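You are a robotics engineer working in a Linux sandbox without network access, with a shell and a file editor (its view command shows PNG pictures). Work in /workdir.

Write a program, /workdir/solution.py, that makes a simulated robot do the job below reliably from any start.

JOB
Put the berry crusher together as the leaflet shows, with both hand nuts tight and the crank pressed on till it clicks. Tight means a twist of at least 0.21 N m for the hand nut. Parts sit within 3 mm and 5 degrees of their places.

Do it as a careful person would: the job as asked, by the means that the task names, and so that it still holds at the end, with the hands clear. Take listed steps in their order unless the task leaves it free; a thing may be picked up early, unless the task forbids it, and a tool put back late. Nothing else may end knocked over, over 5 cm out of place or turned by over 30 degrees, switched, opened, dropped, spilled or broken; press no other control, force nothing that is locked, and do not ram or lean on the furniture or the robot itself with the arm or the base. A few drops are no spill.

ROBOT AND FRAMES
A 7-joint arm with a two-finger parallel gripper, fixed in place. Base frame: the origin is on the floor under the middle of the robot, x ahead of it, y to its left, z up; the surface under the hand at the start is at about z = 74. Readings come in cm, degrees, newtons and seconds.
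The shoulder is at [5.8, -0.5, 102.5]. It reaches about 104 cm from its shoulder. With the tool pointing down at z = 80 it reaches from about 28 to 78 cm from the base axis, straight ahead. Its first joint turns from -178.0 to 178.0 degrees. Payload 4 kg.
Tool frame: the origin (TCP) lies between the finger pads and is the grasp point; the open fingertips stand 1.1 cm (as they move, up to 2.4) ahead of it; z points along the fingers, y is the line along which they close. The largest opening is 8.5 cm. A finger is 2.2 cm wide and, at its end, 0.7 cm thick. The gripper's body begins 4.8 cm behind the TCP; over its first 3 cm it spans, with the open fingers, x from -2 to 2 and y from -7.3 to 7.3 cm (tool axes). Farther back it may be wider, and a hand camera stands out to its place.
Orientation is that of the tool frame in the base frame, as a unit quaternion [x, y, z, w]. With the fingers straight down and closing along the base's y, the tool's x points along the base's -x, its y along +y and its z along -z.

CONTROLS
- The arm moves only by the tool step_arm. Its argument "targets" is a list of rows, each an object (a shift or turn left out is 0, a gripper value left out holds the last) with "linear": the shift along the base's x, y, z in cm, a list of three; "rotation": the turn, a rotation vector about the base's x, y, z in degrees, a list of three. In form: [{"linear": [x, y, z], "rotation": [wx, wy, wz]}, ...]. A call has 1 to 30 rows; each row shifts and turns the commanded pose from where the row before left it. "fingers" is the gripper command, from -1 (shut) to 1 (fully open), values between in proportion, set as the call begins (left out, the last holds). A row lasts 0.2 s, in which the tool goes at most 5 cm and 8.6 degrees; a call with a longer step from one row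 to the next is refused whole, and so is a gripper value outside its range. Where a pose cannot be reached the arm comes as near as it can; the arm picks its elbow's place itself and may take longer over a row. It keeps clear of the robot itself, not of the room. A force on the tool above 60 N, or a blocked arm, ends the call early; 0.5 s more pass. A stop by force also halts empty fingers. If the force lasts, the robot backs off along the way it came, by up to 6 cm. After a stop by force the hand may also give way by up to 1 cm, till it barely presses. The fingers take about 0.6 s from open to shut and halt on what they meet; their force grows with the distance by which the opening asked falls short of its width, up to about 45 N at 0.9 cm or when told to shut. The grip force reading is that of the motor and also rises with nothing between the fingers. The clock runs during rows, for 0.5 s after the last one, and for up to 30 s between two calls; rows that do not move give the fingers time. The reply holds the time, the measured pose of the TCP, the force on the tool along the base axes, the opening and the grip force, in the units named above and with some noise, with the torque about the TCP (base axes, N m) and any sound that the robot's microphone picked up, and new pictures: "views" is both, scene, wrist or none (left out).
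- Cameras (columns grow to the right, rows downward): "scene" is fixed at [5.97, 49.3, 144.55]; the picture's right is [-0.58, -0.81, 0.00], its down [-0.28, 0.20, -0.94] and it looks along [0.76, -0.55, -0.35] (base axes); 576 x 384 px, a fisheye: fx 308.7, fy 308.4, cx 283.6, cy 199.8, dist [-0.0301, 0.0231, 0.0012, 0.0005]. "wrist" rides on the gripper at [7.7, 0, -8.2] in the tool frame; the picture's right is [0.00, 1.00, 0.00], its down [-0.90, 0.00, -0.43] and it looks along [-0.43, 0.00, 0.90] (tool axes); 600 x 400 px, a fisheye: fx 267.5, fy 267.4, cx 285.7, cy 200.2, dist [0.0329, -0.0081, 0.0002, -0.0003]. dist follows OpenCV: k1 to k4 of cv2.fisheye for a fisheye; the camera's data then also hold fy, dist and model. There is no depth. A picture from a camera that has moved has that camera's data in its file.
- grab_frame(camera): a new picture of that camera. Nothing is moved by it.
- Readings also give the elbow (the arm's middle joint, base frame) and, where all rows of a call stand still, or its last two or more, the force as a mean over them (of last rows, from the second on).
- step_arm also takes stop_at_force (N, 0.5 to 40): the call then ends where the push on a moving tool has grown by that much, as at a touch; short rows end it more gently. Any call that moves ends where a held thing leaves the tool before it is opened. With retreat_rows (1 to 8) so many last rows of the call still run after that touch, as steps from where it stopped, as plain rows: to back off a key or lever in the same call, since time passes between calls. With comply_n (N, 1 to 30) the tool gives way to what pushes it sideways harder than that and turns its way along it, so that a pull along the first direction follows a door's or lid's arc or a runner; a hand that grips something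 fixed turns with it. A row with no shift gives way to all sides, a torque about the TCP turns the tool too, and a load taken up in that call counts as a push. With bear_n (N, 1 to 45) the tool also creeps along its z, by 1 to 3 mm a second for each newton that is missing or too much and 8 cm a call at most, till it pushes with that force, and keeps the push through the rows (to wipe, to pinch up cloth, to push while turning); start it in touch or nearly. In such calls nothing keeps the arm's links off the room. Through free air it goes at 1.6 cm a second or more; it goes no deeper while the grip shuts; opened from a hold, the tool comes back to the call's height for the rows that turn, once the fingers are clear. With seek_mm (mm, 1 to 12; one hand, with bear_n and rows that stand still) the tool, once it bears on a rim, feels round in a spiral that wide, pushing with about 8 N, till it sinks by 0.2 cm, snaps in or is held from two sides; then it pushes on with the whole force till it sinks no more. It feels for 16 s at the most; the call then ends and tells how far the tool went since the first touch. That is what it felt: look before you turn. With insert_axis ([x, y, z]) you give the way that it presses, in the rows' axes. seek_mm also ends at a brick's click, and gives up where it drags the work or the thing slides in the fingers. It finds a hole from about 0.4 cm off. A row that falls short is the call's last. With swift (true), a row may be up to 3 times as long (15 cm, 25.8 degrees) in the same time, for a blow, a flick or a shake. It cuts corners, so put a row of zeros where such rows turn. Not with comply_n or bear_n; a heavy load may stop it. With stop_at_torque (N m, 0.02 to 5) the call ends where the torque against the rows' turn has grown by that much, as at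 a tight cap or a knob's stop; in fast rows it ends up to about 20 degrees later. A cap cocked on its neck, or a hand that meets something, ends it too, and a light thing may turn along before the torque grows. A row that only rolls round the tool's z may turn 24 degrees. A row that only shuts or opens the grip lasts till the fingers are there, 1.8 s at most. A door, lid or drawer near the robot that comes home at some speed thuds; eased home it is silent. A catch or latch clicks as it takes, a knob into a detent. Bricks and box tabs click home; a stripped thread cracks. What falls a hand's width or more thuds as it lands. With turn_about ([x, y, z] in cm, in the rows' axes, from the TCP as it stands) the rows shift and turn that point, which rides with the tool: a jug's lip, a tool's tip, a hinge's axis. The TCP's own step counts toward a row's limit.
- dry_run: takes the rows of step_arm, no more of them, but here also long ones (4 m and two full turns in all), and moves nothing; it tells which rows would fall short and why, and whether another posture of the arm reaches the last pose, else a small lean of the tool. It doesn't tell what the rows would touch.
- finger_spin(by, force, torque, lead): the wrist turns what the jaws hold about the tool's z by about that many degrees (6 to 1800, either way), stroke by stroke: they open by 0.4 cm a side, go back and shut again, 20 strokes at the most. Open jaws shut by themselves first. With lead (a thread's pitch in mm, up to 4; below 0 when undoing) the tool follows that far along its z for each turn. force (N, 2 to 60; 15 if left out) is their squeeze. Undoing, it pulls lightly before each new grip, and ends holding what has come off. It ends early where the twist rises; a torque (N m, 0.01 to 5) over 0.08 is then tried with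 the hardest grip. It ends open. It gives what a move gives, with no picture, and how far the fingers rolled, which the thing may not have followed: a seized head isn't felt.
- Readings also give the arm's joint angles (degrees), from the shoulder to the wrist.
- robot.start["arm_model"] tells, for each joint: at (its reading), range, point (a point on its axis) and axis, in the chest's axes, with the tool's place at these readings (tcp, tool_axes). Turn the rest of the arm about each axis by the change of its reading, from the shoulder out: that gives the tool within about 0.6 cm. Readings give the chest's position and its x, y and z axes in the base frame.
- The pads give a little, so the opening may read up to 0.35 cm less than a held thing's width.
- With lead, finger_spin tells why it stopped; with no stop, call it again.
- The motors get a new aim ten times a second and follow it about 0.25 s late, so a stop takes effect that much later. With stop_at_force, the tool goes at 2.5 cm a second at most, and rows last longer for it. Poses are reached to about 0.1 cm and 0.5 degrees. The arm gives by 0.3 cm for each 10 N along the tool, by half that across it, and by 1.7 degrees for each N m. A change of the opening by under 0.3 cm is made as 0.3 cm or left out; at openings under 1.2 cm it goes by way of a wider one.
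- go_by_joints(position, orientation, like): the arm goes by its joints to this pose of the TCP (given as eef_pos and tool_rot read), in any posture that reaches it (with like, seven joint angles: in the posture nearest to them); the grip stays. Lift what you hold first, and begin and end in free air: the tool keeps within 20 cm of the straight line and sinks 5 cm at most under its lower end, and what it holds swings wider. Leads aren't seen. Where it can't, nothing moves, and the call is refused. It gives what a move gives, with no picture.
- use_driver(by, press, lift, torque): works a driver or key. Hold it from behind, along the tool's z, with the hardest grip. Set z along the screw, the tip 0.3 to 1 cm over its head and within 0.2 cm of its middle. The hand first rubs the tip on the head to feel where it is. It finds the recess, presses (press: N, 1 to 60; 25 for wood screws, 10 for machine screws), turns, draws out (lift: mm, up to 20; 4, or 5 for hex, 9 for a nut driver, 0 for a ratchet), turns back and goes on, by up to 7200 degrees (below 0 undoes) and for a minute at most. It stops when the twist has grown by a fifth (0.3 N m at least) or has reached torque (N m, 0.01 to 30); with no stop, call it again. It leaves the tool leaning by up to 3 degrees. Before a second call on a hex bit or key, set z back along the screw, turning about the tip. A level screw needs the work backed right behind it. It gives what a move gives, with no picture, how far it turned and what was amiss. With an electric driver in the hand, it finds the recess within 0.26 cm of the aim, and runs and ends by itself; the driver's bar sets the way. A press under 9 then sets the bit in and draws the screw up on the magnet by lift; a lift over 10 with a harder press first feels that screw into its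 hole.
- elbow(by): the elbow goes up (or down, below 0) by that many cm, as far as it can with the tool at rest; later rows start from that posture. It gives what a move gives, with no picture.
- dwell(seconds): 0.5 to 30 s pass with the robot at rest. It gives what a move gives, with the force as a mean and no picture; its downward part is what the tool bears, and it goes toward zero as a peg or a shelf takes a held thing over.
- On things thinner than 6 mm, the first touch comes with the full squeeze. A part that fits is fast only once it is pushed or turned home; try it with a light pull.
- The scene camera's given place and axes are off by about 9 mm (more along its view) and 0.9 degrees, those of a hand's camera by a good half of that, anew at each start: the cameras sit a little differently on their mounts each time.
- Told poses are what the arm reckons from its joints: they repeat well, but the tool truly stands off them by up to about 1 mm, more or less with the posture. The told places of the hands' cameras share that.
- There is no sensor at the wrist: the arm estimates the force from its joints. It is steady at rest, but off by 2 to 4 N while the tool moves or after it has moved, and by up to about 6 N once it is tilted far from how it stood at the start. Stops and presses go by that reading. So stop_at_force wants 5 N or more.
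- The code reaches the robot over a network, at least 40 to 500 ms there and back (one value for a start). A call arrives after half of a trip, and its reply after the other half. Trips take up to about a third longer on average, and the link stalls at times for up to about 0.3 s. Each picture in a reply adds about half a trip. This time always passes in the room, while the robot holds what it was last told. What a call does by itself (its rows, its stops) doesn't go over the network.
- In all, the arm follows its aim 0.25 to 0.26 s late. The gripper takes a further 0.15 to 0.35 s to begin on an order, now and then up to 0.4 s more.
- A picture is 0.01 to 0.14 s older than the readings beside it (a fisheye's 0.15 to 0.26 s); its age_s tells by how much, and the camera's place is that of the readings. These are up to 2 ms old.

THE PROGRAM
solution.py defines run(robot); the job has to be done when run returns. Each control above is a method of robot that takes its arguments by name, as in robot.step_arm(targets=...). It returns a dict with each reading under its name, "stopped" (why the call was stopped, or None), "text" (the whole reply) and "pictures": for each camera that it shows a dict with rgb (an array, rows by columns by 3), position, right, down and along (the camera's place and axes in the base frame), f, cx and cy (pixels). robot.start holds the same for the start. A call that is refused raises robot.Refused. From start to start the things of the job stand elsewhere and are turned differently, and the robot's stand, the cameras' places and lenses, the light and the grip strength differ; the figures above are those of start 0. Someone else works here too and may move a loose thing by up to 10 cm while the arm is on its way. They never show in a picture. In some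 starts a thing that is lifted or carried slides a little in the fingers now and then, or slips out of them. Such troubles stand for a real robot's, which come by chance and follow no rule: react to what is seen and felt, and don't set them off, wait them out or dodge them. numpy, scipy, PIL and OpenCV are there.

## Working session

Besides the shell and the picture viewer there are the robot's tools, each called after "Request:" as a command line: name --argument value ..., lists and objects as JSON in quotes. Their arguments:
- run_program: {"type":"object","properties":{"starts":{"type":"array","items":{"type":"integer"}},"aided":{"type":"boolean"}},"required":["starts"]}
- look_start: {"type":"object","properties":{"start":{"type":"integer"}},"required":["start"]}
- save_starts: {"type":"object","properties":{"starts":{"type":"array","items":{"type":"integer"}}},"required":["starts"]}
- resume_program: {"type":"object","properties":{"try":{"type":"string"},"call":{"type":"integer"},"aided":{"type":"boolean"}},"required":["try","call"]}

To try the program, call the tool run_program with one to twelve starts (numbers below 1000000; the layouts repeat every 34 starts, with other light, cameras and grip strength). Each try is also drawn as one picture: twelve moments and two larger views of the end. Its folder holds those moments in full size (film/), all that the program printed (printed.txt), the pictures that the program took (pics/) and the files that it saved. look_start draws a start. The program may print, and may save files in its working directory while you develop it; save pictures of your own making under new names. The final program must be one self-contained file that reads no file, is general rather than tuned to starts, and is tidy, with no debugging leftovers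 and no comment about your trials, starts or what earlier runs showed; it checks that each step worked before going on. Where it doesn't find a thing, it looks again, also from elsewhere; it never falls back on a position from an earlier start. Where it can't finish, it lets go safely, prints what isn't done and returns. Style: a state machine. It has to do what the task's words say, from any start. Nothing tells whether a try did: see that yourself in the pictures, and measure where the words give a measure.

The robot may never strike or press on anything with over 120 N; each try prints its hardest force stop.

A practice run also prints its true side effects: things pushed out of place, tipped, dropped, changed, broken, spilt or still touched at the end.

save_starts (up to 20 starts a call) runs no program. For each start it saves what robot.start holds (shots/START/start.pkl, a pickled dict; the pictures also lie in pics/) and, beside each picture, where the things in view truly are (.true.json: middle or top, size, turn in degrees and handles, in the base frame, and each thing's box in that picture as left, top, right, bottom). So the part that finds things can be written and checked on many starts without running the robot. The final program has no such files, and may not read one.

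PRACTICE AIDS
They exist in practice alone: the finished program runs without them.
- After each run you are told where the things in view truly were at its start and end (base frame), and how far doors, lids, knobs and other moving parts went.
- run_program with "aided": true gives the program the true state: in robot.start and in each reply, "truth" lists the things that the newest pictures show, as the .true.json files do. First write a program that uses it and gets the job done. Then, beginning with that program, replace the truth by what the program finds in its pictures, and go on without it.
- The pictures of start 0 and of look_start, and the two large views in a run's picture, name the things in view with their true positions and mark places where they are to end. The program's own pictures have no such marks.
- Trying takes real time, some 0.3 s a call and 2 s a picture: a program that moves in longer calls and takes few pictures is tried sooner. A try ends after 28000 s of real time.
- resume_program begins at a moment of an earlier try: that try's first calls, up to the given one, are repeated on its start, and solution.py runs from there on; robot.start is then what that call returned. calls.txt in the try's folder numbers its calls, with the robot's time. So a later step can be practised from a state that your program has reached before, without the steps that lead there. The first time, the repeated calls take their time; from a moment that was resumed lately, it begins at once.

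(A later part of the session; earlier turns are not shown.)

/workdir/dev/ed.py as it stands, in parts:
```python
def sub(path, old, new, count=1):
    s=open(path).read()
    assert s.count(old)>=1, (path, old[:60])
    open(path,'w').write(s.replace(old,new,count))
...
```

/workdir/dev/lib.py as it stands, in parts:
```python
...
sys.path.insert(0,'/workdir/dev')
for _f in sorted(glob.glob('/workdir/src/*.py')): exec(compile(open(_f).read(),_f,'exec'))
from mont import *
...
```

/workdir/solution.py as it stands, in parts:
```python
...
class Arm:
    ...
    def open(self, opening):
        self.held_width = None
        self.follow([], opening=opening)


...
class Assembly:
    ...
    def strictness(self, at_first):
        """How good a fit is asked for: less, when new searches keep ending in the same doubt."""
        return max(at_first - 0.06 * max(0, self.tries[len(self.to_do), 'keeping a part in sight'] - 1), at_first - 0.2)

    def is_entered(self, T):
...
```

Request:
run_program --starts '[209,210,211,212,214,215,216,217]'

```text
start 209: the program ran to its end; ended at 907 s after 216 calls; force stops 0; side effects: none; picture: runs/039_start209/film.png
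truly, at the start (base frame, cm): brass bearing middle [64.3, -6.5, 75.7], turned -122.0 degrees; brass bearing middle [61.3, 0.6, 75.7], turned 158.0 degrees; brass bearing middle [56.3, -30.5, 75.7], turned 142.0 degrees; brass bearing middle [57.5, -61.2, 75.7], turned -104.0 degrees; splash board middle [57.8, 22.5, 77.6], turned -5.0 degrees; splash board middle [57.4, 18.1, 77.6], turned -5.0 degrees; long drive roller middle [64.2, -47.5, 77.2], turned -2.0 degrees; black idle roller middle [56.6, -46.2, 77.2], turned -2.0 degrees; keeper bar middle [39.3, -29.0, 74.9], turned 167.0 degrees; keeper bar middle [41.5, 29.3, 74.9], turned -23.0 degrees; red hopper middle [47.1, 1.5, 77.6], turned 8.0 degrees; hand nut middle [39.6, -58.3, 75.3], turned -53.0 degrees; hand nut middle [73.0, 21.2, 75.3], turned -176.0 degrees; red crank middle [46.3, -57.1, 79.6], turned -96.0 degrees
truly, at the end (base frame, cm): brass bearing middle [61.4, -23.3, 83.5], turned -90.0 degrees; brass bearing middle [56.6, -23.3, 83.5], turned -90.0 degrees; splash board middle [64.5, -18.0, 82.4], turned -90.0 degrees; long drive roller middle [56.6, -18.9, 83.5], turned 0.0 degrees; black idle roller middle [61.4, -18.1, 83.5], turned 0.0 degrees; keeper bar middle [59.1, -23.3, 85.2], turned -90.0 degrees; red hopper middle [59.1, -18.0, 88.8], turned 90.0 degrees; hand nut middle [59.1, -23.3, 87.5], turned 14.0 degrees; red crank middle [56.6, -29.7, 80.8], turned 163.0 degrees; roller cradle middle [60.5, -46.3, 75.8], turned -92.0 degrees; leaflet middle [87.6, -19.5, 87.3], turned -75.0 degrees; crank rest middle [46.5, -55.5, 77.9], turned -96.0 degrees
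The berry crusher is put together.
left 0 cpu 46 withdraw#21(bearing) look_for#23(bearing) slid#47(bearing 0.20 0) slid#59(bearing 0.07 0) slid#104(board 0.41 0) slid#127(drive roller 0.11 0) slid#160(nut 0.26 0) slid#207(crank 0.24 0)

start 210: the program ran to its end; ended at 843 s after 199 calls; force stops 0; side effects: none; picture: runs/039_start210/film.png
truly, at the start (base frame, cm): brass bearing middle [56.1, 37.1, 75.7], turned -131.0 degrees; brass bearing middle [35.9, 52.7, 75.7], turned -85.0 degrees; brass bearing middle [27.4, 25.6, 75.7], turned 177.0 degrees; brass bearing middle [63.2, -1.1, 75.7], turned 42.0 degrees; splash board middle [0.3, 58.9, 77.6], turned 47.0 degrees; splash board middle [3.6, 55.9, 77.6], turned 47.0 degrees; long drive roller middle [65.6, 21.3, 77.2], turned 36.0 degrees; black idle roller middle [58.9, 17.6, 77.2], turned 36.0 degrees; keeper bar middle [48.4, 0.9, 74.9], turned 44.0 degrees; keeper bar middle [22.9, 67.8, 74.9], turned 142.0 degrees; red hopper middle [16.1, 48.5, 77.6], turned 40.0 degrees; hand nut middle [36.0, 20.0, 75.3], turned -126.0 degrees; hand nut middle [13.7, 65.9, 75.3], turned 128.0 degrees; red crank middle [53.1, 6.2, 79.6], turned -25.0 degrees
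truly, at the end (base frame, cm): brass bearing middle [42.4, 30.7, 83.5], turned -45.0 degrees; brass bearing middle [38.2, 41.5, 83.5], turned -45.0 degrees; brass bearing middle [34.9, 38.2, 83.5], turned -45.0 degrees; brass bearing middle [45.8, 34.0, 83.5], turned 135.0 degrees; long drive roller middle [39.3, 33.8, 83.5], turned 45.0 degrees; black idle roller middle [42.0, 37.8, 83.5], turned -135.0 degrees; keeper bar middle [44.1, 32.3, 85.2], turned -45.0 degrees; keeper bar middle [36.6, 39.9, 85.2], turned 135.0 degrees; red hopper middle [40.4, 36.1, 88.8], turned -45.0 degrees; hand nut middle [44.0, 32.4, 87.5], turned 149.0 degrees; hand nut middle [36.6, 39.9, 87.5], turned 78.0 degrees; red crank middle [46.9, 26.2, 80.8], turned 52.0 degrees; roller cradle middle [62.0, 19.9, 75.8], turned -53.0 degrees; crank rest middle [51.7, 6.9, 77.9], turned -25.0 degrees; leaflet middle [57.5, 61.9, 87.3], turned -61.0 degrees
The berry crusher is put together.
left 0 cpu 33 slid#83(board 0.11 1) slid#108(drive roller 0.13 0)

start 211: the program ran to its end; ended at 952 s after 222 calls; force stops 0; side effects: none; picture: runs/039_start211/film.png
truly, at the start (base frame, cm): brass bearing middle [43.0, 18.9, 75.7], turned -68.0 degrees; brass bearing middle [40.5, 56.0, 75.7], turned 29.0 degrees; brass bearing middle [53.8, 12.5, 75.7], turned -25.0 degrees; brass bearing middle [62.3, -4.1, 75.7], turned -176.0 degrees; splash board middle [12.7, 50.2, 77.6], turned 43.0 degrees; splash board middle [15.8, 47.0, 77.6], turned 43.0 degrees; long drive roller middle [71.0, 7.3, 77.2], turned 45.0 degrees; black idle roller middle [64.9, 2.6, 77.2], turned 45.0 degrees; keeper bar middle [72.6, 16.8, 74.9], turned -156.0 degrees; keeper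 bar middle [47.8, 44.3, 74.9], turned -168.0 degrees; red hopper middle [31.1, 37.9, 77.6], turned 53.0 degrees; hand nut middle [60.2, 19.8, 75.3], turned 3.0 degrees; hand nut middle [42.2, 63.2, 75.3], turned -165.0 degrees; red crank middle [75.6, -9.9, 79.6], turned -52.0 degrees
truly, at the end (base frame, cm): brass bearing middle [49.0, 31.1, 83.5], turned -45.0 degrees; brass bearing middle [52.3, 34.5, 83.5], turned -45.0 degrees; brass bearing middle [56.5, 23.6, 83.5], turned 135.0 degrees; brass bearing middle [59.9, 26.9, 83.5], turned -45.0 degrees; long drive roller middle [53.4, 26.7, 83.5], turned 45.0 degrees; black idle roller middle [56.1, 30.7, 83.5], turned 45.0 degrees; keeper bar middle [58.3, 25.3, 85.2], turned -45.0 degrees; keeper bar middle [50.7, 32.8, 85.2], turned 135.0 degrees; red hopper middle [54.5, 29.1, 88.8], turned -45.0 degrees; hand nut middle [58.3, 25.2, 87.5], turned -15.0 degrees; hand nut middle [50.6, 32.8, 87.5], turned -176.0 degrees; red crank middle [61.0, 19.1, 80.8], turned 58.0 degrees; roller cradle middle [67.6, 5.3, 75.8], turned -45.0 degrees; leaflet middle [73.3, 53.1, 87.3], turned -35.0 degrees; crank rest middle [74.6, -8.7, 77.9], turned -52.0 degrees
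The berry crusher is put together.
left 0 cpu 43 slid#61(bearing 0.35 0) slid#107(drive roller 0.09 0) slid#119(keeper 0.20 0) slid#131(keeper 0.08 0) slid#171(nut 0.34 0) slid#201(hopper 0.10 0)

start 212: the program ran to its end; ended at 999 s after 233 calls; force stops 0; side effects: none; picture: runs/039_start212/film.png
truly, at the start (base frame, cm): brass bearing middle [44.1, 19.4, 75.7], turned 22.0 degrees; brass bearing middle [58.4, 48.1, 75.7], turned -166.0 degrees; brass bearing middle [40.9, -5.6, 75.7], turned 172.0 degrees; brass bearing middle [73.9, 9.3, 75.7], turned -83.0 degrees; splash board middle [45.3, 50.3, 77.6], turned 0.0 degrees; splash board middle [45.3, 45.9, 77.6], turned 0.0 degrees; long drive roller middle [60.3, -22.1, 77.2], turned 1.0 degrees; black idle roller middle [52.7, -21.2, 77.2], turned 1.0 degrees; keeper bar middle [66.8, -5.9, 74.9], turned 63.0 degrees; keeper bar middle [44.9, 6.3, 74.9], turned 34.0 degrees; red hopper middle [61.1, 31.0, 77.6], turned -60.0 degrees; hand nut middle [66.6, -20.4, 75.3], turned -62.0 degrees; hand nut middle [58.1, 58.4, 75.3], turned -39.0 degrees; red crank middle [53.2, -38.2, 79.6], turned -76.0 degrees; roller cradle middle [56.6, -21.2, 75.8], turned -89.0 degrees; crank rest middle [52.8, -36.6, 77.9], turned -76.0 degrees
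truly, at the end (base frame, cm): brass bearing middle [56.6, 1.7, 83.5], turned 90.0 degrees; brass bearing middle [61.3, 1.7, 83.5], turned -90.0 degrees; splash board middle [64.5, 7.0, 82.4], turned 90.0 degrees; long drive roller middle [56.6, 6.1, 83.5], turned 0.0 degrees; black idle roller middle [61.3, 7.1, 83.5], turned 180.0 degrees; keeper bar middle [59.1, 1.7, 85.2], turned -90.0 degrees; red hopper middle [59.1, 7.0, 88.8], turned -90.0 degrees; hand nut middle [58.9, 1.7, 87.5], turned 163.0 degrees; red crank middle [56.6, -4.7, 80.8], turned 180.0 degrees; roller cradle middle [56.5, -21.1, 75.8], turned -89.0 degrees
The berry crusher is put together.
left 0 cpu 47 slid#69(board 0.03 0) slid#82(board 0.04 1) slid#107(drive roller 0.26 0) slid#144(nut 0.22 2) set_aside#144(nut) look_for#180(nut) slid#194(nut 0.22 1) slid#213(hopper 0.09 0) slid#224(crank 0.24 2)

start 214: the program ran to its end; ended at 888 s after 206 calls; force stops 0; side effects: none; picture: runs/039_start214/film.png
truly, at the start (base frame, cm): brass bearing middle [58.4, -9.8, 75.7], turned 97.0 degrees; brass bearing middle [49.2, 19.4, 75.7], turned -38.0 degrees; brass bearing middle [45.2, -16.0, 75.7], turned -119.0 degrees; brass bearing middle [43.9, -2.3, 75.7], turned -130.0 degrees; splash board middle [47.6, 52.1, 77.6], turned 0.0 degrees; splash board middle [47.7, 47.7, 77.6], turned 0.0 degrees; long drive roller middle [66.4, -25.1, 77.2], turned 4.0 degrees; black idle roller middle [58.7, -24.6, 77.2], turned 4.0 degrees; keeper bar middle [47.7, -26.9, 74.9], turned 65.0 degrees; keeper bar middle [42.7, 12.3, 74.9], turned 171.0 degrees; red hopper middle [52.1, 32.9, 77.6], turned 3.0 degrees; hand nut middle [51.3, -10.0, 75.3], turned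 -104.0 degrees; hand nut middle [70.5, 47.3, 75.3], turned -102.0 degrees; red crank middle [56.6, -40.2, 79.6], turned -77.0 degrees; roller cradle middle [62.6, -24.4, 75.8], turned -86.0 degrees; crank rest middle [56.2, -38.7, 77.9], turned -77.0 degrees
truly, at the end (base frame, cm): brass bearing middle [56.7, 12.3, 83.5], turned 90.0 degrees; brass bearing middle [61.4, 12.3, 83.5], turned -90.0 degrees; brass bearing middle [61.4, 1.7, 83.5], turned -90.0 degrees; brass bearing middle [56.7, 1.7, 83.5], turned -90.0 degrees; splash board middle [64.5, 7.0, 82.4], turned 90.0 degrees; long drive roller middle [56.7, 6.1, 83.5], turned 0.0 degrees; black idle roller middle [61.3, 7.1, 83.5], turned -180.0 degrees; keeper bar middle [59.1, 1.6, 85.2], turned 90.0 degrees; keeper bar middle [59.1, 12.3, 85.2], turned 90.0 degrees; red hopper middle [59.1, 7.0, 88.8], turned -90.0 degrees; hand nut middle [59.0, 12.2, 87.5], turned -95.0 degrees; hand nut middle [58.9, 1.7, 87.5], turned 175.0 degrees; red crank middle [56.7, -4.7, 80.8], turned 1.0 degrees; roller cradle middle [62.5, -24.4, 75.8], turned -85.0 degrees; leaflet middle [88.0, -5.7, 87.3], turned -94.0 degrees
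The berry crusher is put together.
left 0 cpu 36 slid#106(drive roller 0.12 0) slid#197(crank 0.26 0)

start 215: the program ran to its end; ended at 1185 s after 299 calls; force stops 0; side effects: none; picture: runs/039_start215/film.png
truly, at the start (base frame, cm): brass bearing middle [58.1, -10.4, 75.7], turned -175.0 degrees; brass bearing middle [52.3, 7.7, 75.7], turned 32.0 degrees; brass bearing middle [57.6, 13.7, 75.7], turned 160.0 degrees; brass bearing middle [70.7, -10.7, 75.7], turned 51.0 degrees; splash board middle [61.1, 46.0, 77.6], turned -18.0 degrees; splash board middle [59.7, 41.8, 77.6], turned -18.0 degrees; long drive roller middle [66.5, -23.9, 77.2], turned 1.0 degrees; black idle roller middle [58.9, -23.1, 77.2], turned 1.0 degrees; keeper bar middle [73.2, -24.8, 74.9], turned 19.0 degrees; keeper bar middle [70.1, 32.4, 74.9], turned 153.0 degrees; red hopper middle [58.5, 25.8, 77.6], turned 2.0 degrees; hand nut middle [69.8, -36.7, 75.3], turned 50.0 degrees; hand nut middle [82.7, 33.3, 75.3], turned 14.0 degrees; red crank middle [53.5, -42.1, 79.6], turned -86.0 degrees; crank rest middle [53.4, -40.5, 77.9], turned -86.0 degrees; roller cradle middle [62.8, -23.0, 75.8], turned -89.0 degrees
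truly, at the end (base frame, cm): brass bearing middle [71.4, -3.3, 83.5], turned 90.0 degrees; brass bearing middle [71.4, 7.3, 83.5], turned 90.0 degrees; brass bearing middle [66.7, 7.3, 83.5], turned 90.0 degrees; brass bearing middle [66.7, -3.3, 83.5], turned 90.0 degrees; long drive roller middle [66.7, 1.1, 83.5], turned 0.0 degrees; black idle roller middle [71.4, 2.0, 83.5], turned -180.0 degrees; keeper bar middle [69.1, -3.4, 85.2], turned 90.0 degrees; keeper bar middle [69.1, 7.3, 85.2], turned 90.0 degrees; red hopper middle [69.1, 2.0, 88.8], turned -90.0 degrees; hand nut middle [69.0, 7.4, 87.5], turned 68.0 degrees; hand nut middle [69.0, -3.4, 87.5], turned -75.0 degrees; red crank middle [66.7, -9.7, 80.8], turned 116.0 degrees; roller cradle middle [62.7, -23.0, 75.8], turned -89.0 degrees; leaflet middle [95.6, -1.1, 87.3], turned -89.0 degrees
The berry crusher is put together.
left 0 cpu 98 dropped#33(bearing) look_for#34(bearing) slid#69(bearing 0.32 0) dropped#80(board) look_for#81(board) look_for#99(board) slid#136(board 0.08 0) slid#250(nut 0.07 0) slid#279(hopper 0.45 1)

start 216: the program ran to its end; ended at 859 s after 193 calls; force stops 0; side effects: none; picture: runs/039_start216/film.png
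truly, at the start (base frame, cm): brass bearing middle [55.3, 9.9, 75.7], turned 130.0 degrees; brass bearing middle [48.9, -36.6, 75.7], turned 7.0 degrees; brass bearing middle [41.1, -11.3, 75.7], turned -9.0 degrees; brass bearing middle [58.5, 0.9, 75.7], turned 117.0 degrees; splash board middle [52.2, 24.6, 77.6], turned 24.0 degrees; splash board middle [54.0, 20.6, 77.6], turned 24.0 degrees; long drive roller middle [61.4, -54.7, 77.2], turned 9.0 degrees; black idle roller middle [53.7, -54.9, 77.2], turned 9.0 degrees; keeper bar middle [66.3, -32.6, 74.9], turned -31.0 degrees; keeper bar middle [67.1, -13.9, 74.9], turned -162.0 degrees; red hopper middle [42.3, 1.7, 77.6], turned 4.0 degrees; hand nut middle [40.7, -42.5, 75.3], turned 94.0 degrees; hand nut middle [72.7, 13.3, 75.3], turned 144.0 degrees; red crank middle [38.7, -66.1, 79.6], turned -95.0 degrees
truly, at the end (base frame, cm): brass bearing middle [56.4, -28.3, 83.5], turned 90.0 degrees; brass bearing middle [51.7, -28.3, 83.5], turned 90.0 degrees; splash board middle [48.5, -23.1, 82.4], turned -90.0 degrees; splash board middle [59.5, -23.1, 82.4], turned -90.0 degrees; long drive roller middle [51.7, -23.9, 83.5], turned 180.0 degrees; black idle roller middle [56.4, -23.0, 83.5], turned 180.0 degrees; keeper bar middle [54.1, -28.4, 85.2], turned -90.0 degrees; red hopper middle [54.1, -23.1, 88.8], turned 90.0 degrees; hand nut middle [54.0, -28.2, 87.5], turned 104.0 degrees; red crank middle [51.6, -34.7, 80.8], turned 174.0 degrees; roller cradle middle [57.5, -54.3, 75.8], turned -81.0 degrees; leaflet middle [83.9, -27.3, 87.3], turned -97.0 degrees
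The berry crusher is put together.
left 0 cpu 32 slid#103(drive roller 0.19 0) slid#172(hopper 0.10 0)

start 217: the program ran to its end; ended at 1159 s after 274 calls; force stops 0; side effects: none; picture: runs/039_start217/film.png
truly, at the start (base frame, cm): brass bearing middle [70.6, -25.6, 75.7], turned -48.0 degrees; brass bearing middle [81.4, -25.3, 75.7], turned -55.0 degrees; brass bearing middle [48.0, -57.1, 75.7], turned -115.0 degrees; brass bearing middle [53.5, -50.0, 75.7], turned 160.0 degrees; splash board middle [83.2, -1.6, 77.6], turned -57.0 degrees; splash board middle [79.5, -4.0, 77.6], turned -57.0 degrees; long drive roller middle [27.3, -51.1, 77.2], turned -60.0 degrees; black idle roller middle [24.4, -44.0, 77.2], turned -60.0 degrees; keeper bar middle [33.8, -32.3, 74.9], turned 28.0 degrees; keeper bar middle [67.9, -20.4, 74.9], turned 113.0 degrees; red hopper middle [59.2, -9.6, 77.6], turned -53.0 degrees; hand nut middle [46.1, -62.9, 75.3], turned 102.0 degrees; hand nut middle [70.8, 13.0, 75.3], turned -23.0 degrees
truly, at the end (base frame, cm): brass bearing middle [44.8, -35.3, 83.5], turned -135.0 degrees; brass bearing middle [48.1, -38.7, 83.5], turned -135.0 degrees; long drive roller middle [47.9, -32.3, 83.5], turned -45.0 degrees; black idle roller middle [51.9, -34.9, 83.5], turned 135.0 degrees; keeper bar middle [46.5, -37.1, 85.2], turned 45.0 degrees; red hopper middle [50.3, -33.3, 88.8], turned -135.0 degrees; hand nut middle [46.5, -36.9, 87.5], turned 95.0 degrees; red crank middle [40.2, -39.9, 80.8], turned -45.0 degrees; roller cradle middle [26.3, -47.2, 75.8], turned -150.0 degrees; leaflet middle [78.8, -50.3, 87.3], turned -127.0 degrees
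The berry crusher is put together.
left 0 cpu 72 look_for#16(bearing) slid#56(bearing 0.42 0) slid#116(board 0.08 0) slid#130(idle roller 0.48 0) slid#141(drive roller 0.17 0) slid#163(keeper 0.08 0) withdraw#201(nut) look_for#203(nut) dropped#219(nut) look_for#220(nut) slid#253(hopper 0.06 0) slid#265(crank 0.25 2)
```

```bash
cd /workdir; for r in runs/039_start*; do echo $r $(grep -c "torque ask" $r/log.txt) $(grep -c "snap" $r/log.txt) $(grep "swing" $r/log.txt | tail -1); done; sed -n 1,113p src/a_geometry.py; sed -n 189,220p src/a_geometry.py; cat src/d_arm.py
```

```text
runs/039_start209 2 1 swing [-0.12 0.11 -0. ] [-0. -0. -0.] q 0.97
runs/039_start210 2 1 swing [ 0.04 0.03 -0. ] [ 0. -0. 0.] q 0.97
runs/039_start211 2 1 swing [-0.06 0.09 -0. ] [-0. -0.1 0. ] q 0.98
runs/039_start212 2 1 swing [-0.02 0.06 -0.01] [0.1 1.2 0. ] q 0.98
runs/039_start214 2 1 swing [ 0.02 0.11 -0. ] [ 0. -0.3 -0. ] q 0.98
runs/039_start215 2 1 swing [ 0.02 0.04 -0.01] [ 0. -0.2 0. ] q 0.98
runs/039_start216 2 1 swing [ 0.04 0.05 -0.01] [ 0.1 0.1 -0. ] q 0.98
runs/039_start217 2 1 swing [ 0.03 -0.11 -0. ] [ 0. -1.2 -0. ] q 0.97
import collections
import contextlib
import functools
import itertools
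import math
import weakref

import cv2
import numpy as np
from scipy.ndimage import gaussian_filter
from scipy.spatial import ConvexHull
from scipy.spatial.transform import Rotation

# Units: cm, degrees, newtons. A pose is a 4 x 4 matrix.
X, Y, Z = np.eye(3)


# ------------------------------------------------------------------ geometry

def wrap(angle, period=360.0):
    return (angle + period / 2) % period - period / 2


def unit(v):
    return v / (np.linalg.norm(v, axis=-1, keepdims=True) + 1e-12)


def rot(vector):
    return Rotation.from_rotvec(np.asarray(vector, float), degrees=True).as_matrix()


def rotvec(matrix):
    return Rotation.from_matrix(matrix[:3, :3]).as_rotvec(degrees=True)


def pose(position=(0, 0, 0), turn=0.0):
    """A pose from a position and either a rotation matrix or a yaw."""
    T = np.eye(4)
    T[:3, :3] = turn if np.ndim(turn) == 2 else rot(Z * turn)
    T[:3, 3] = position
    return T


def inv(T):
    return pose(-T[:3, :3].T @ T[:3, 3], T[:3, :3].T)


def apply(T, points):
    return np.asarray(points, float) @ T[:3, :3].T + T[:3, 3]


def bearing_of(v):
    return math.degrees(math.atan2(v[1], v[0]))


def yaw_of(T):
    return bearing_of(T[:3, 0])


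def tilt_of(T):
    return math.degrees(math.acos(min(1.0, max(-1.0, T[2, 2]))))


def nudged(T, d):
    """T shifted by d[:3] and turned by d[3:] about its own origin, in the outer axes."""
    return pose(T[:3, 3] + d[:3], rot(d[3:]) @ T[:3, :3])


def backed(T, way, distance):
    return pose(T[:3, 3] - way * distance, T[:3, :3])


def turned_about(T, turn, point):
    """T turned in the outer axes about a point of its own."""
    return pose(apply(T, point) - turn @ T[:3, :3] @ point, turn @ T[:3, :3])


def best_of(options):
    """The best of some (merit, pose) pairs."""
    return max(options, key=lambda option: option[0])


def between(A, B):
    """The nudge that takes A to B."""
    return np.r_[B[:3, 3] - A[:3, 3], rotvec(B[:3, :3] @ A[:3, :3].T)]


def apart(A, B):
    """Distance and angle between two poses."""
    return np.linalg.norm(between(A, B).reshape(2, 3), axis=1)


# -------------------------------------------------------------- solid models

def box(x0, x1, y0, y1, z0, z1):
    return np.array(list(itertools.product((x0, x1), (y0, y1), (z0, z1))), float)


def prism(outline, axis, low, high):
    return np.array([np.insert(np.array(p, float), axis, h) for h in (low, high) for p in outline])


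def lathe(profile, axis=2, at=(0, 0), sides=24):
    """A convex solid of revolution from (radius, height) pairs."""
    angles = np.arange(sides) * 2 * math.pi / sides
    return np.array([np.insert([at[0] + r * math.cos(a), at[1] + r * math.sin(a)], axis, h)
                     for r, h in profile for a in angles])


def mirrored(points, sx=1, sy=1):
    return points * np.array([sx, sy, 1.0])


        share = np.clip(np.sum((self.centre - points) * line, axis=1) / np.sum(line * line, axis=1), 0, 1)
        hidden = np.linalg.norm(points + share[:, None] * line - self.centre, axis=1) < self.radius + abs(grow)
        if hidden.any():
            start = (points[hidden] @ self.planes[:, :3].T + self.planes[:, 3] - grow).astype(np.float32)
            slope = (self.planes[:, :3] @ eye + self.planes[:, 3] - grow).astype(np.float32) - start
            slope[np.abs(slope) < 1e-9] = 1e-9
            t = -start / slope
            enter = np.maximum.reduceat(np.where(slope < 0, t, 0), self.first_plane, axis=1)
            leave = np.minimum.reduceat(np.where(slope > 0, t, 1), self.first_plane, axis=1)
            hidden[hidden] = (np.maximum(enter, 0) < np.minimum(leave, 1)).any(axis=1)
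        return hidden

    def edges_seen_from(self, eye):
        """Indices of the visible edge samples, and which of them lie on an outline."""
        towards = unit(eye - self.points)
        f1, f2 = np.sum(towards * self.n1, axis=1), np.sum(towards * self.n2, axis=1)
        outline = f1 * f2 < 0
        crease = self.sharp & (np.minimum(f1, f2) > 0.08)
        index = np.flatnonzero((outline | crease) & (np.abs(np.sum(towards * self.tangents, axis=1)) < 0.96))
        index = index[~self.hides(self.points[index], eye)]
        return index, outline[index]

    def faces_seen_from(self, eye):
        index = np.flatnonzero(np.sum(unit(eye - self.face_points) * self.face_normals, axis=1) > 0.1)
        return index[~self.hides(self.face_points[index], eye)]


# ----------------------------------------------------------------------- arm

DOWN = np.diag([1.0, -1.0, -1.0])


def pointing_down(position, heading, pitch=0.0):
    """A tool pose with the camera toward heading; pitch swings the fingers away from the camera's side."""
    return pose(position, rot(Z * heading) @ rot(Y * pitch) @ DOWN)


class Kinematics:
    """The arm's joints, to tell beforehand which poses it reaches with its elbow up."""
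    STRETCH, FOLD, BEND = 71.8, 28.5, (16, 110)

    def __init__(self, start):
        model = start['arm_model']
        chest = pose(start['chest position'], np.array(start['chest axes'], float).T)
        self.zero, self.limits = np.array(model['at']), np.array(model['range'])
        self.points, self.axes = apply(chest, model['point']), unit(np.array(model['axis']) @ chest[:3, :3].T)
        self.tool = chest @ pose(model['tcp'], Rotation.from_matrix(np.array(model['tool_axes']).T).as_matrix())
        self.shoulder = np.array([*self.points[0, :2], self.points[1, 2]])
        self.hand_length = (self.tool[:3, 3] - self.points[5]) @ self.tool[:3, 2]
        self.upper_arm, self.forearm = (abs((self.points[k + 1] - self.points[k - 1]) @ self.axes[k]) for k in (2, 4))

    def forward(self, joints):
        turns = rot(self.axes * (joints - self.zero)[:, None])
        T, points, axes = np.eye(4), [], []
        for point, axis, turn in zip(self.points, self.axes, turns):
            points.append(apply(T, point))
            axes.append(T[:3, :3] @ axis)
            T = T @ pose(point - turn @ point, turn)
        T = T @ self.tool
        axes = np.array(axes)
        return T, np.hstack([np.radians(np.cross(axes, T[:3, 3] - np.array(points))), axes]).T

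    def azimuth(self, position):
        return bearing_of(position - self.shoulder)

    def radius(self, position):
        return np.linalg.norm((position - self.shoulder)[:2])

    def wrist(self, T):
        return T[:3, 3] - self.hand_length * T[:3, 2]

    def is_easy(self, T):
        """Whether the arm is neither stretched nor folded at a pose, and its wrist neither straight nor at its end."""
        wrist = self.wrist(T) - self.shoulder
        stretch = np.linalg.norm(wrist)
        if not self.FOLD < stretch < self.STRETCH:
            return False
        line = wrist / stretch
        below = unit(line * line[2] - Z)
        corner = math.acos((self.forearm ** 2 + stretch ** 2 - self.upper_arm ** 2) / (2 * self.forearm * stretch))
        along, under = line @ T[:3, 2], below @ T[:3, 2]
        bend = math.acos(np.clip(along * math.cos(corner) + under * math.sin(corner), -1, 1))
        return math.degrees(math.atan2(under, along) - corner) > self.BEND[0] and math.degrees(bend) < self.BEND[1]

    def joints(self, T):
        """The joint angles for a pose, or None where one would come near its end."""
        azimuth = self.azimuth(T[:3, 3])
        q = np.array([azimuth, 45, 0, 75, 0, 60, self.polar(T)[3]], float)
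        free = [0, 1, 3, 4, 5, 6]
        for _ in range(25):
            now, slopes = self.forward(q)
            error = between(now, T)
            if np.abs(error).max() < 0.05:
                room = np.minimum(q - self.limits[:, 0], self.limits[:, 1] - q)
                return q if (room > [10, 10, 10, 5, 100, 5, 14]).all() and q[5] > 12 else None
            step = np.linalg.lstsq(slopes[:, free], error, rcond=None)[0]
            q[free] += step * min(1.0, 25 / np.abs(step).max())
        return None

    def eased(self, T):
        """The pose, with the fingers swung outward or inward as far as it takes to make it an easy one."""
        axis = rot(Z * self.azimuth(T[:3, 3])) @ -Y
        leaned = (pose(T[:3, 3], rot(axis * s * lean) @ T[:3, :3]) for lean in np.arange(0, 50, 0.5) for s in SIGNS)
        return next(filter(self.is_easy, leaned), T)

    def polar(self, T):
        """A pose as radius, azimuth, height, roll against the outward direction, and swing from straight down."""
        p, azimuth = T[:3, 3], self.azimuth(T[:3, 3])
        swing = np.cross(-Z, T[:3, 2])
        swing = unit(swing) * math.degrees(math.acos(min(1.0, -T[2, 2])))
        heading = yaw_of(rot(-swing) @ T[:3, :3])
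        return np.r_[self.radius(p), azimuth, p[2], wrap(heading - azimuth), (rot(-Z * azimuth) @ swing)[:2]]

    def _pose(self, polar):
        radius, azimuth, z, roll, *swing = polar
        outward = rot(Z * azimuth)
        position = np.r_[(self.shoulder + radius * outward[:, 0])[:2], z]
        return pose(position, outward @ rot([*swing, 0]) @ rot(Z * roll) @ DOWN)

    def route(self, start, roll, goal, height, inner=60.0):
        """Poses that go up to a height, round the shoulder at no more than the inner radius, and down.
        roll is the last joint's angle at the start."""
        a, b = self.polar(start), self.polar(goal)
        a[3] = roll + wrap(a[3] - roll)
        top_a, top_b = a.copy(), b.copy()
        top_a[2], top_b[2] = max(a[2], height), max(b[2], height)
        in_a, in_b = top_a.copy(), top_b.copy()
        if abs(a[1] - b[1]) > 12 or abs(a[3] - b[3]) > 45:
            in_a[0], in_b[0] = min(a[0], inner), min(b[0], inner)
        corners, poses = [a, top_a, in_a, in_b, top_b, b], []
        for p, q in zip(corners, corners[1:]):
            change = np.abs(q - p)
            count = math.ceil(max(math.hypot(change[0], change[2], math.radians(change[1]) * max(p[0], q[0])) / 3.5,
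                                  (change[1] + change[3]) / 7.5, change[4:].max() / 4) - 1e-3)
            poses += [self.eased(self._pose(p + (q - p) * (k + 1) / count)) for k in range(count)]
        return poses[:-1] + [goal]


class Blocked(Exception):
    """A move through free air met something or fell short."""


class Dropped(Exception):
    """The part has left the fingers."""


class Arm:
    """Moves and readings. The tool's pose is kept in line with the camera's told place."""

    def __init__(self, robot):
        self.robot, self.kinematics = robot, Kinematics(robot.start)
        self.correction, self.heard, self.view, self.held_width = np.zeros(6), '', None, None
        self._note(robot.start, with_picture=False)
        self.rig = Rig(robot.start['pictures']['wrist'], self.tool)
        self.commanded = self.reading

    def _note(self, reply, with_picture=True):
        self.reply, self.width = reply, reply['width']
        self.reading = pose(reply['eef_pos'], Rotation.from_quat(reply['tool_rot']).as_matrix())
        self.force = np.array(reply.get('mean force', reply['wrist_force']), float)
        self.heard += str(reply.get('heard', ''))
        if with_picture and 'wrist' in reply['pictures']:
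            self.view = View(self.rig, reply['pictures']['wrist'], self.width)
            self.correction = between(self.reading, self.view.tool)
        return reply

    @property
    def tool(self):
        return nudged(self.reading, self.correction)

    @property
    def aim(self):
        return nudged(self.commanded, self.correction)

    def call(self, control, **arguments):
        """A control that moves the arm in its own way."""
        reply = self._note(getattr(self.robot, control)(**arguments))
        self.commanded = self.reading
        return reply

    def follow(self, poses, pace=4.5, opening=None, look=False, **options):
        """Go through the poses, by at most pace cm a row. Gives the reason if the robot stopped."""
        rows, last = [], self.aim
        for T in poses:
            change = between(last, T)
            count = max(1, math.ceil(max(np.linalg.norm(change[:3]) / pace, np.linalg.norm(change[3:]) / 8.4) - 1e-6))
            rows += [{'linear': (change[:3] / count).tolist(), 'rotation': (change[3:] / count).tolist()}] * count
            last = T
        rows += [{}] * (2 * look if rows else 1)
        if opening is not None:
            options['fingers'] = float(np.clip(2 * opening / FULL_OPENING - 1, -1, 1))
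        goal = nudged(last, -self.correction)
        for k in range(0, len(rows), 30):
            views = 'wrist' if look and k + 30 >= len(rows) else 'none'
            reply = self._note(self.robot.step_arm(targets=rows[k:k + 30], views=views, **options))
            why = reply['stopped'] or ('out of reach' if 'out of reach' in reply['text'] else None)
            if why:
                goal = self.reading
                break
        self.commanded = goal
        if self.held_width and self.width < 0.5 * self.held_width:
            self.held_width = None
            raise Dropped
        return why

    def move(self, *poses, **options):
        """A move through free air. Gives the picture, if one is asked for."""
        why = self.follow(poses, **options)
        miss = between(self.commanded, self.reading)
        self.commanded = nudged(self.commanded, miss * (0.3 if np.linalg.norm(miss[:3]) < 0.25 else 1))
        distance, angle = apart(self.tool, poses[-1])
        if why:
            self.look()
        if distance > 1.0 or angle > 4:
            raise Blocked(why or 'the arm fell short')
        return self.view

    def go_by_joints(self, T):
        """Go to a pose in the usual posture, from whatever posture the arm is in."""
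        self.call('go_by_joints', position=T[:3, 3].tolist(), like=self.kinematics.joints(T).tolist(),
                  orientation=Rotation.from_matrix(T[:3, :3]).as_quat().tolist())

    @property
    def is_cramped(self):
        """Whether the wrist has flipped or a joint has come to its end."""
        joints, limits = np.array(self.reply['joint angles']), self.kinematics.limits
        return joints[5] < 5 or min((joints - limits[:, 0]).min(), (limits[:, 1] - joints).min()) < 2

    def travel(self, T, height, **options):
        """Go to a pose by way of a height."""
        if abs(self.reply['joint angles'][2]) > 25:
            self.call('elbow', by=15)
        return self.move(*self.kinematics.route(self.aim, self.reply['joint angles'][6], T, height), **options)

    def feel_in(self, way):
        """Bear on a rim and feel round for the hole."""
        self.call('step_arm', targets=[{}] * 3, bear_n=12, seek_mm=5, insert_axis=way.tolist())

    def look(self, opening=None):
        self.follow([], opening=opening, look=True)
        return self.view

    def open(self, opening):
        self.held_width = None
        self.follow([], opening=opening)
```

View /workdir/runs/039_start215/film.png

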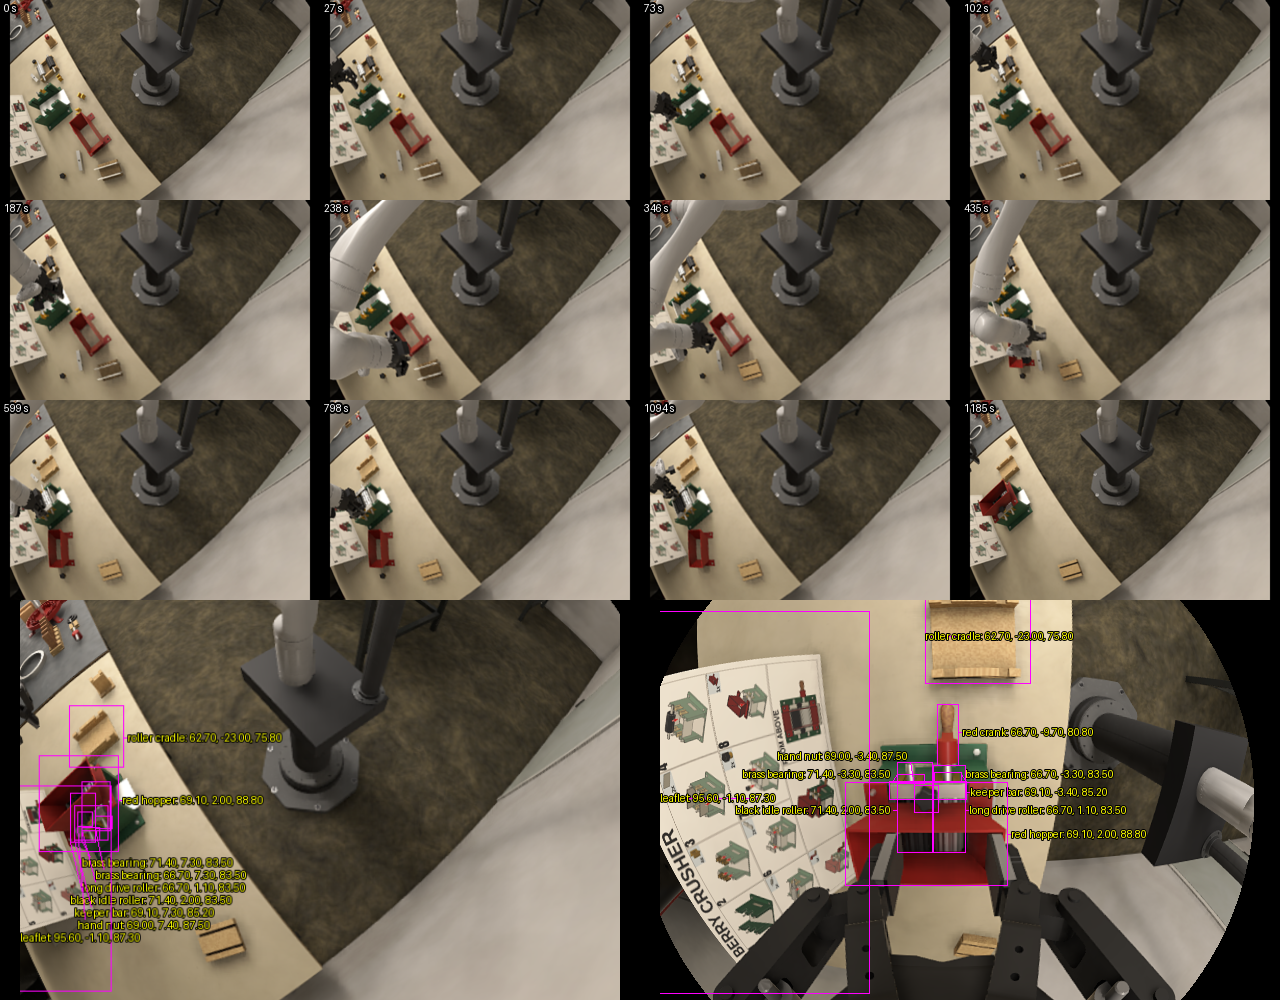

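```bash
cd /workdir; python3 - <<'EOF'
exec(open('/workdir/dev/ed.py').read())
sub(G,"""        return max(at_first - 0.06 * max(0, self.tries[len(self.to_do), 'keeping a part in sight'] - 1), at_first - 0.2)
""","""        searches = self.tries[len(self.to_do), 'keeping a part in sight']
        return at_first - np.clip(0.06 * (searches - 1), 0, 0.2)
""")
import glob
for p in sorted(glob.glob('/workdir/src/*.py')):
    s=open(p).read().strip('\n')+'\n'
    open(p,'w').write(s if p.endswith('a_geometry.py') else '\n\n'+s)
EOF
./build.sh; awk 'length>120{print FILENAME": "FNR": "length}' solution.py; python3 -m pyflakes solution.py 2>/dev/null; python3 -m pycodestyle --max-line-length=120 solution.py 2>/dev/null | head; python3 - <<'EOF'
import ast,re
s=open('/workdir/solution.py').read(); t=ast.parse(s)
names=set()
for n in ast.walk(t):
    if isinstance(n,(ast.FunctionDef,ast.ClassDef)): names.add(n.name)
    if isinstance(n,ast.Name) and isinstance(n.ctx,ast.Store): names.add(n.id)
    if isinstance(n,ast.Attribute) and isinstance(n.ctx,ast.Store): names.add(n.attr)
for n in sorted(names):
    if len(re.findall(r'\b'+n+r'\b',s))<2: print('unused',n)
stores={};loads=set()
for n in ast.walk(t):
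    if isinstance(n,ast.Attribute):
        (loads.add(n.attr) if isinstance(n.ctx,ast.Load) else stores.setdefault(n.attr,n.lineno))
print({k:v for k,v in stores.items() if k not in loads})
EOF
./build.sh dev/t_log.py
```

```text
unused edge_ends
{'edge_ends': 159, 'force': 865}
```

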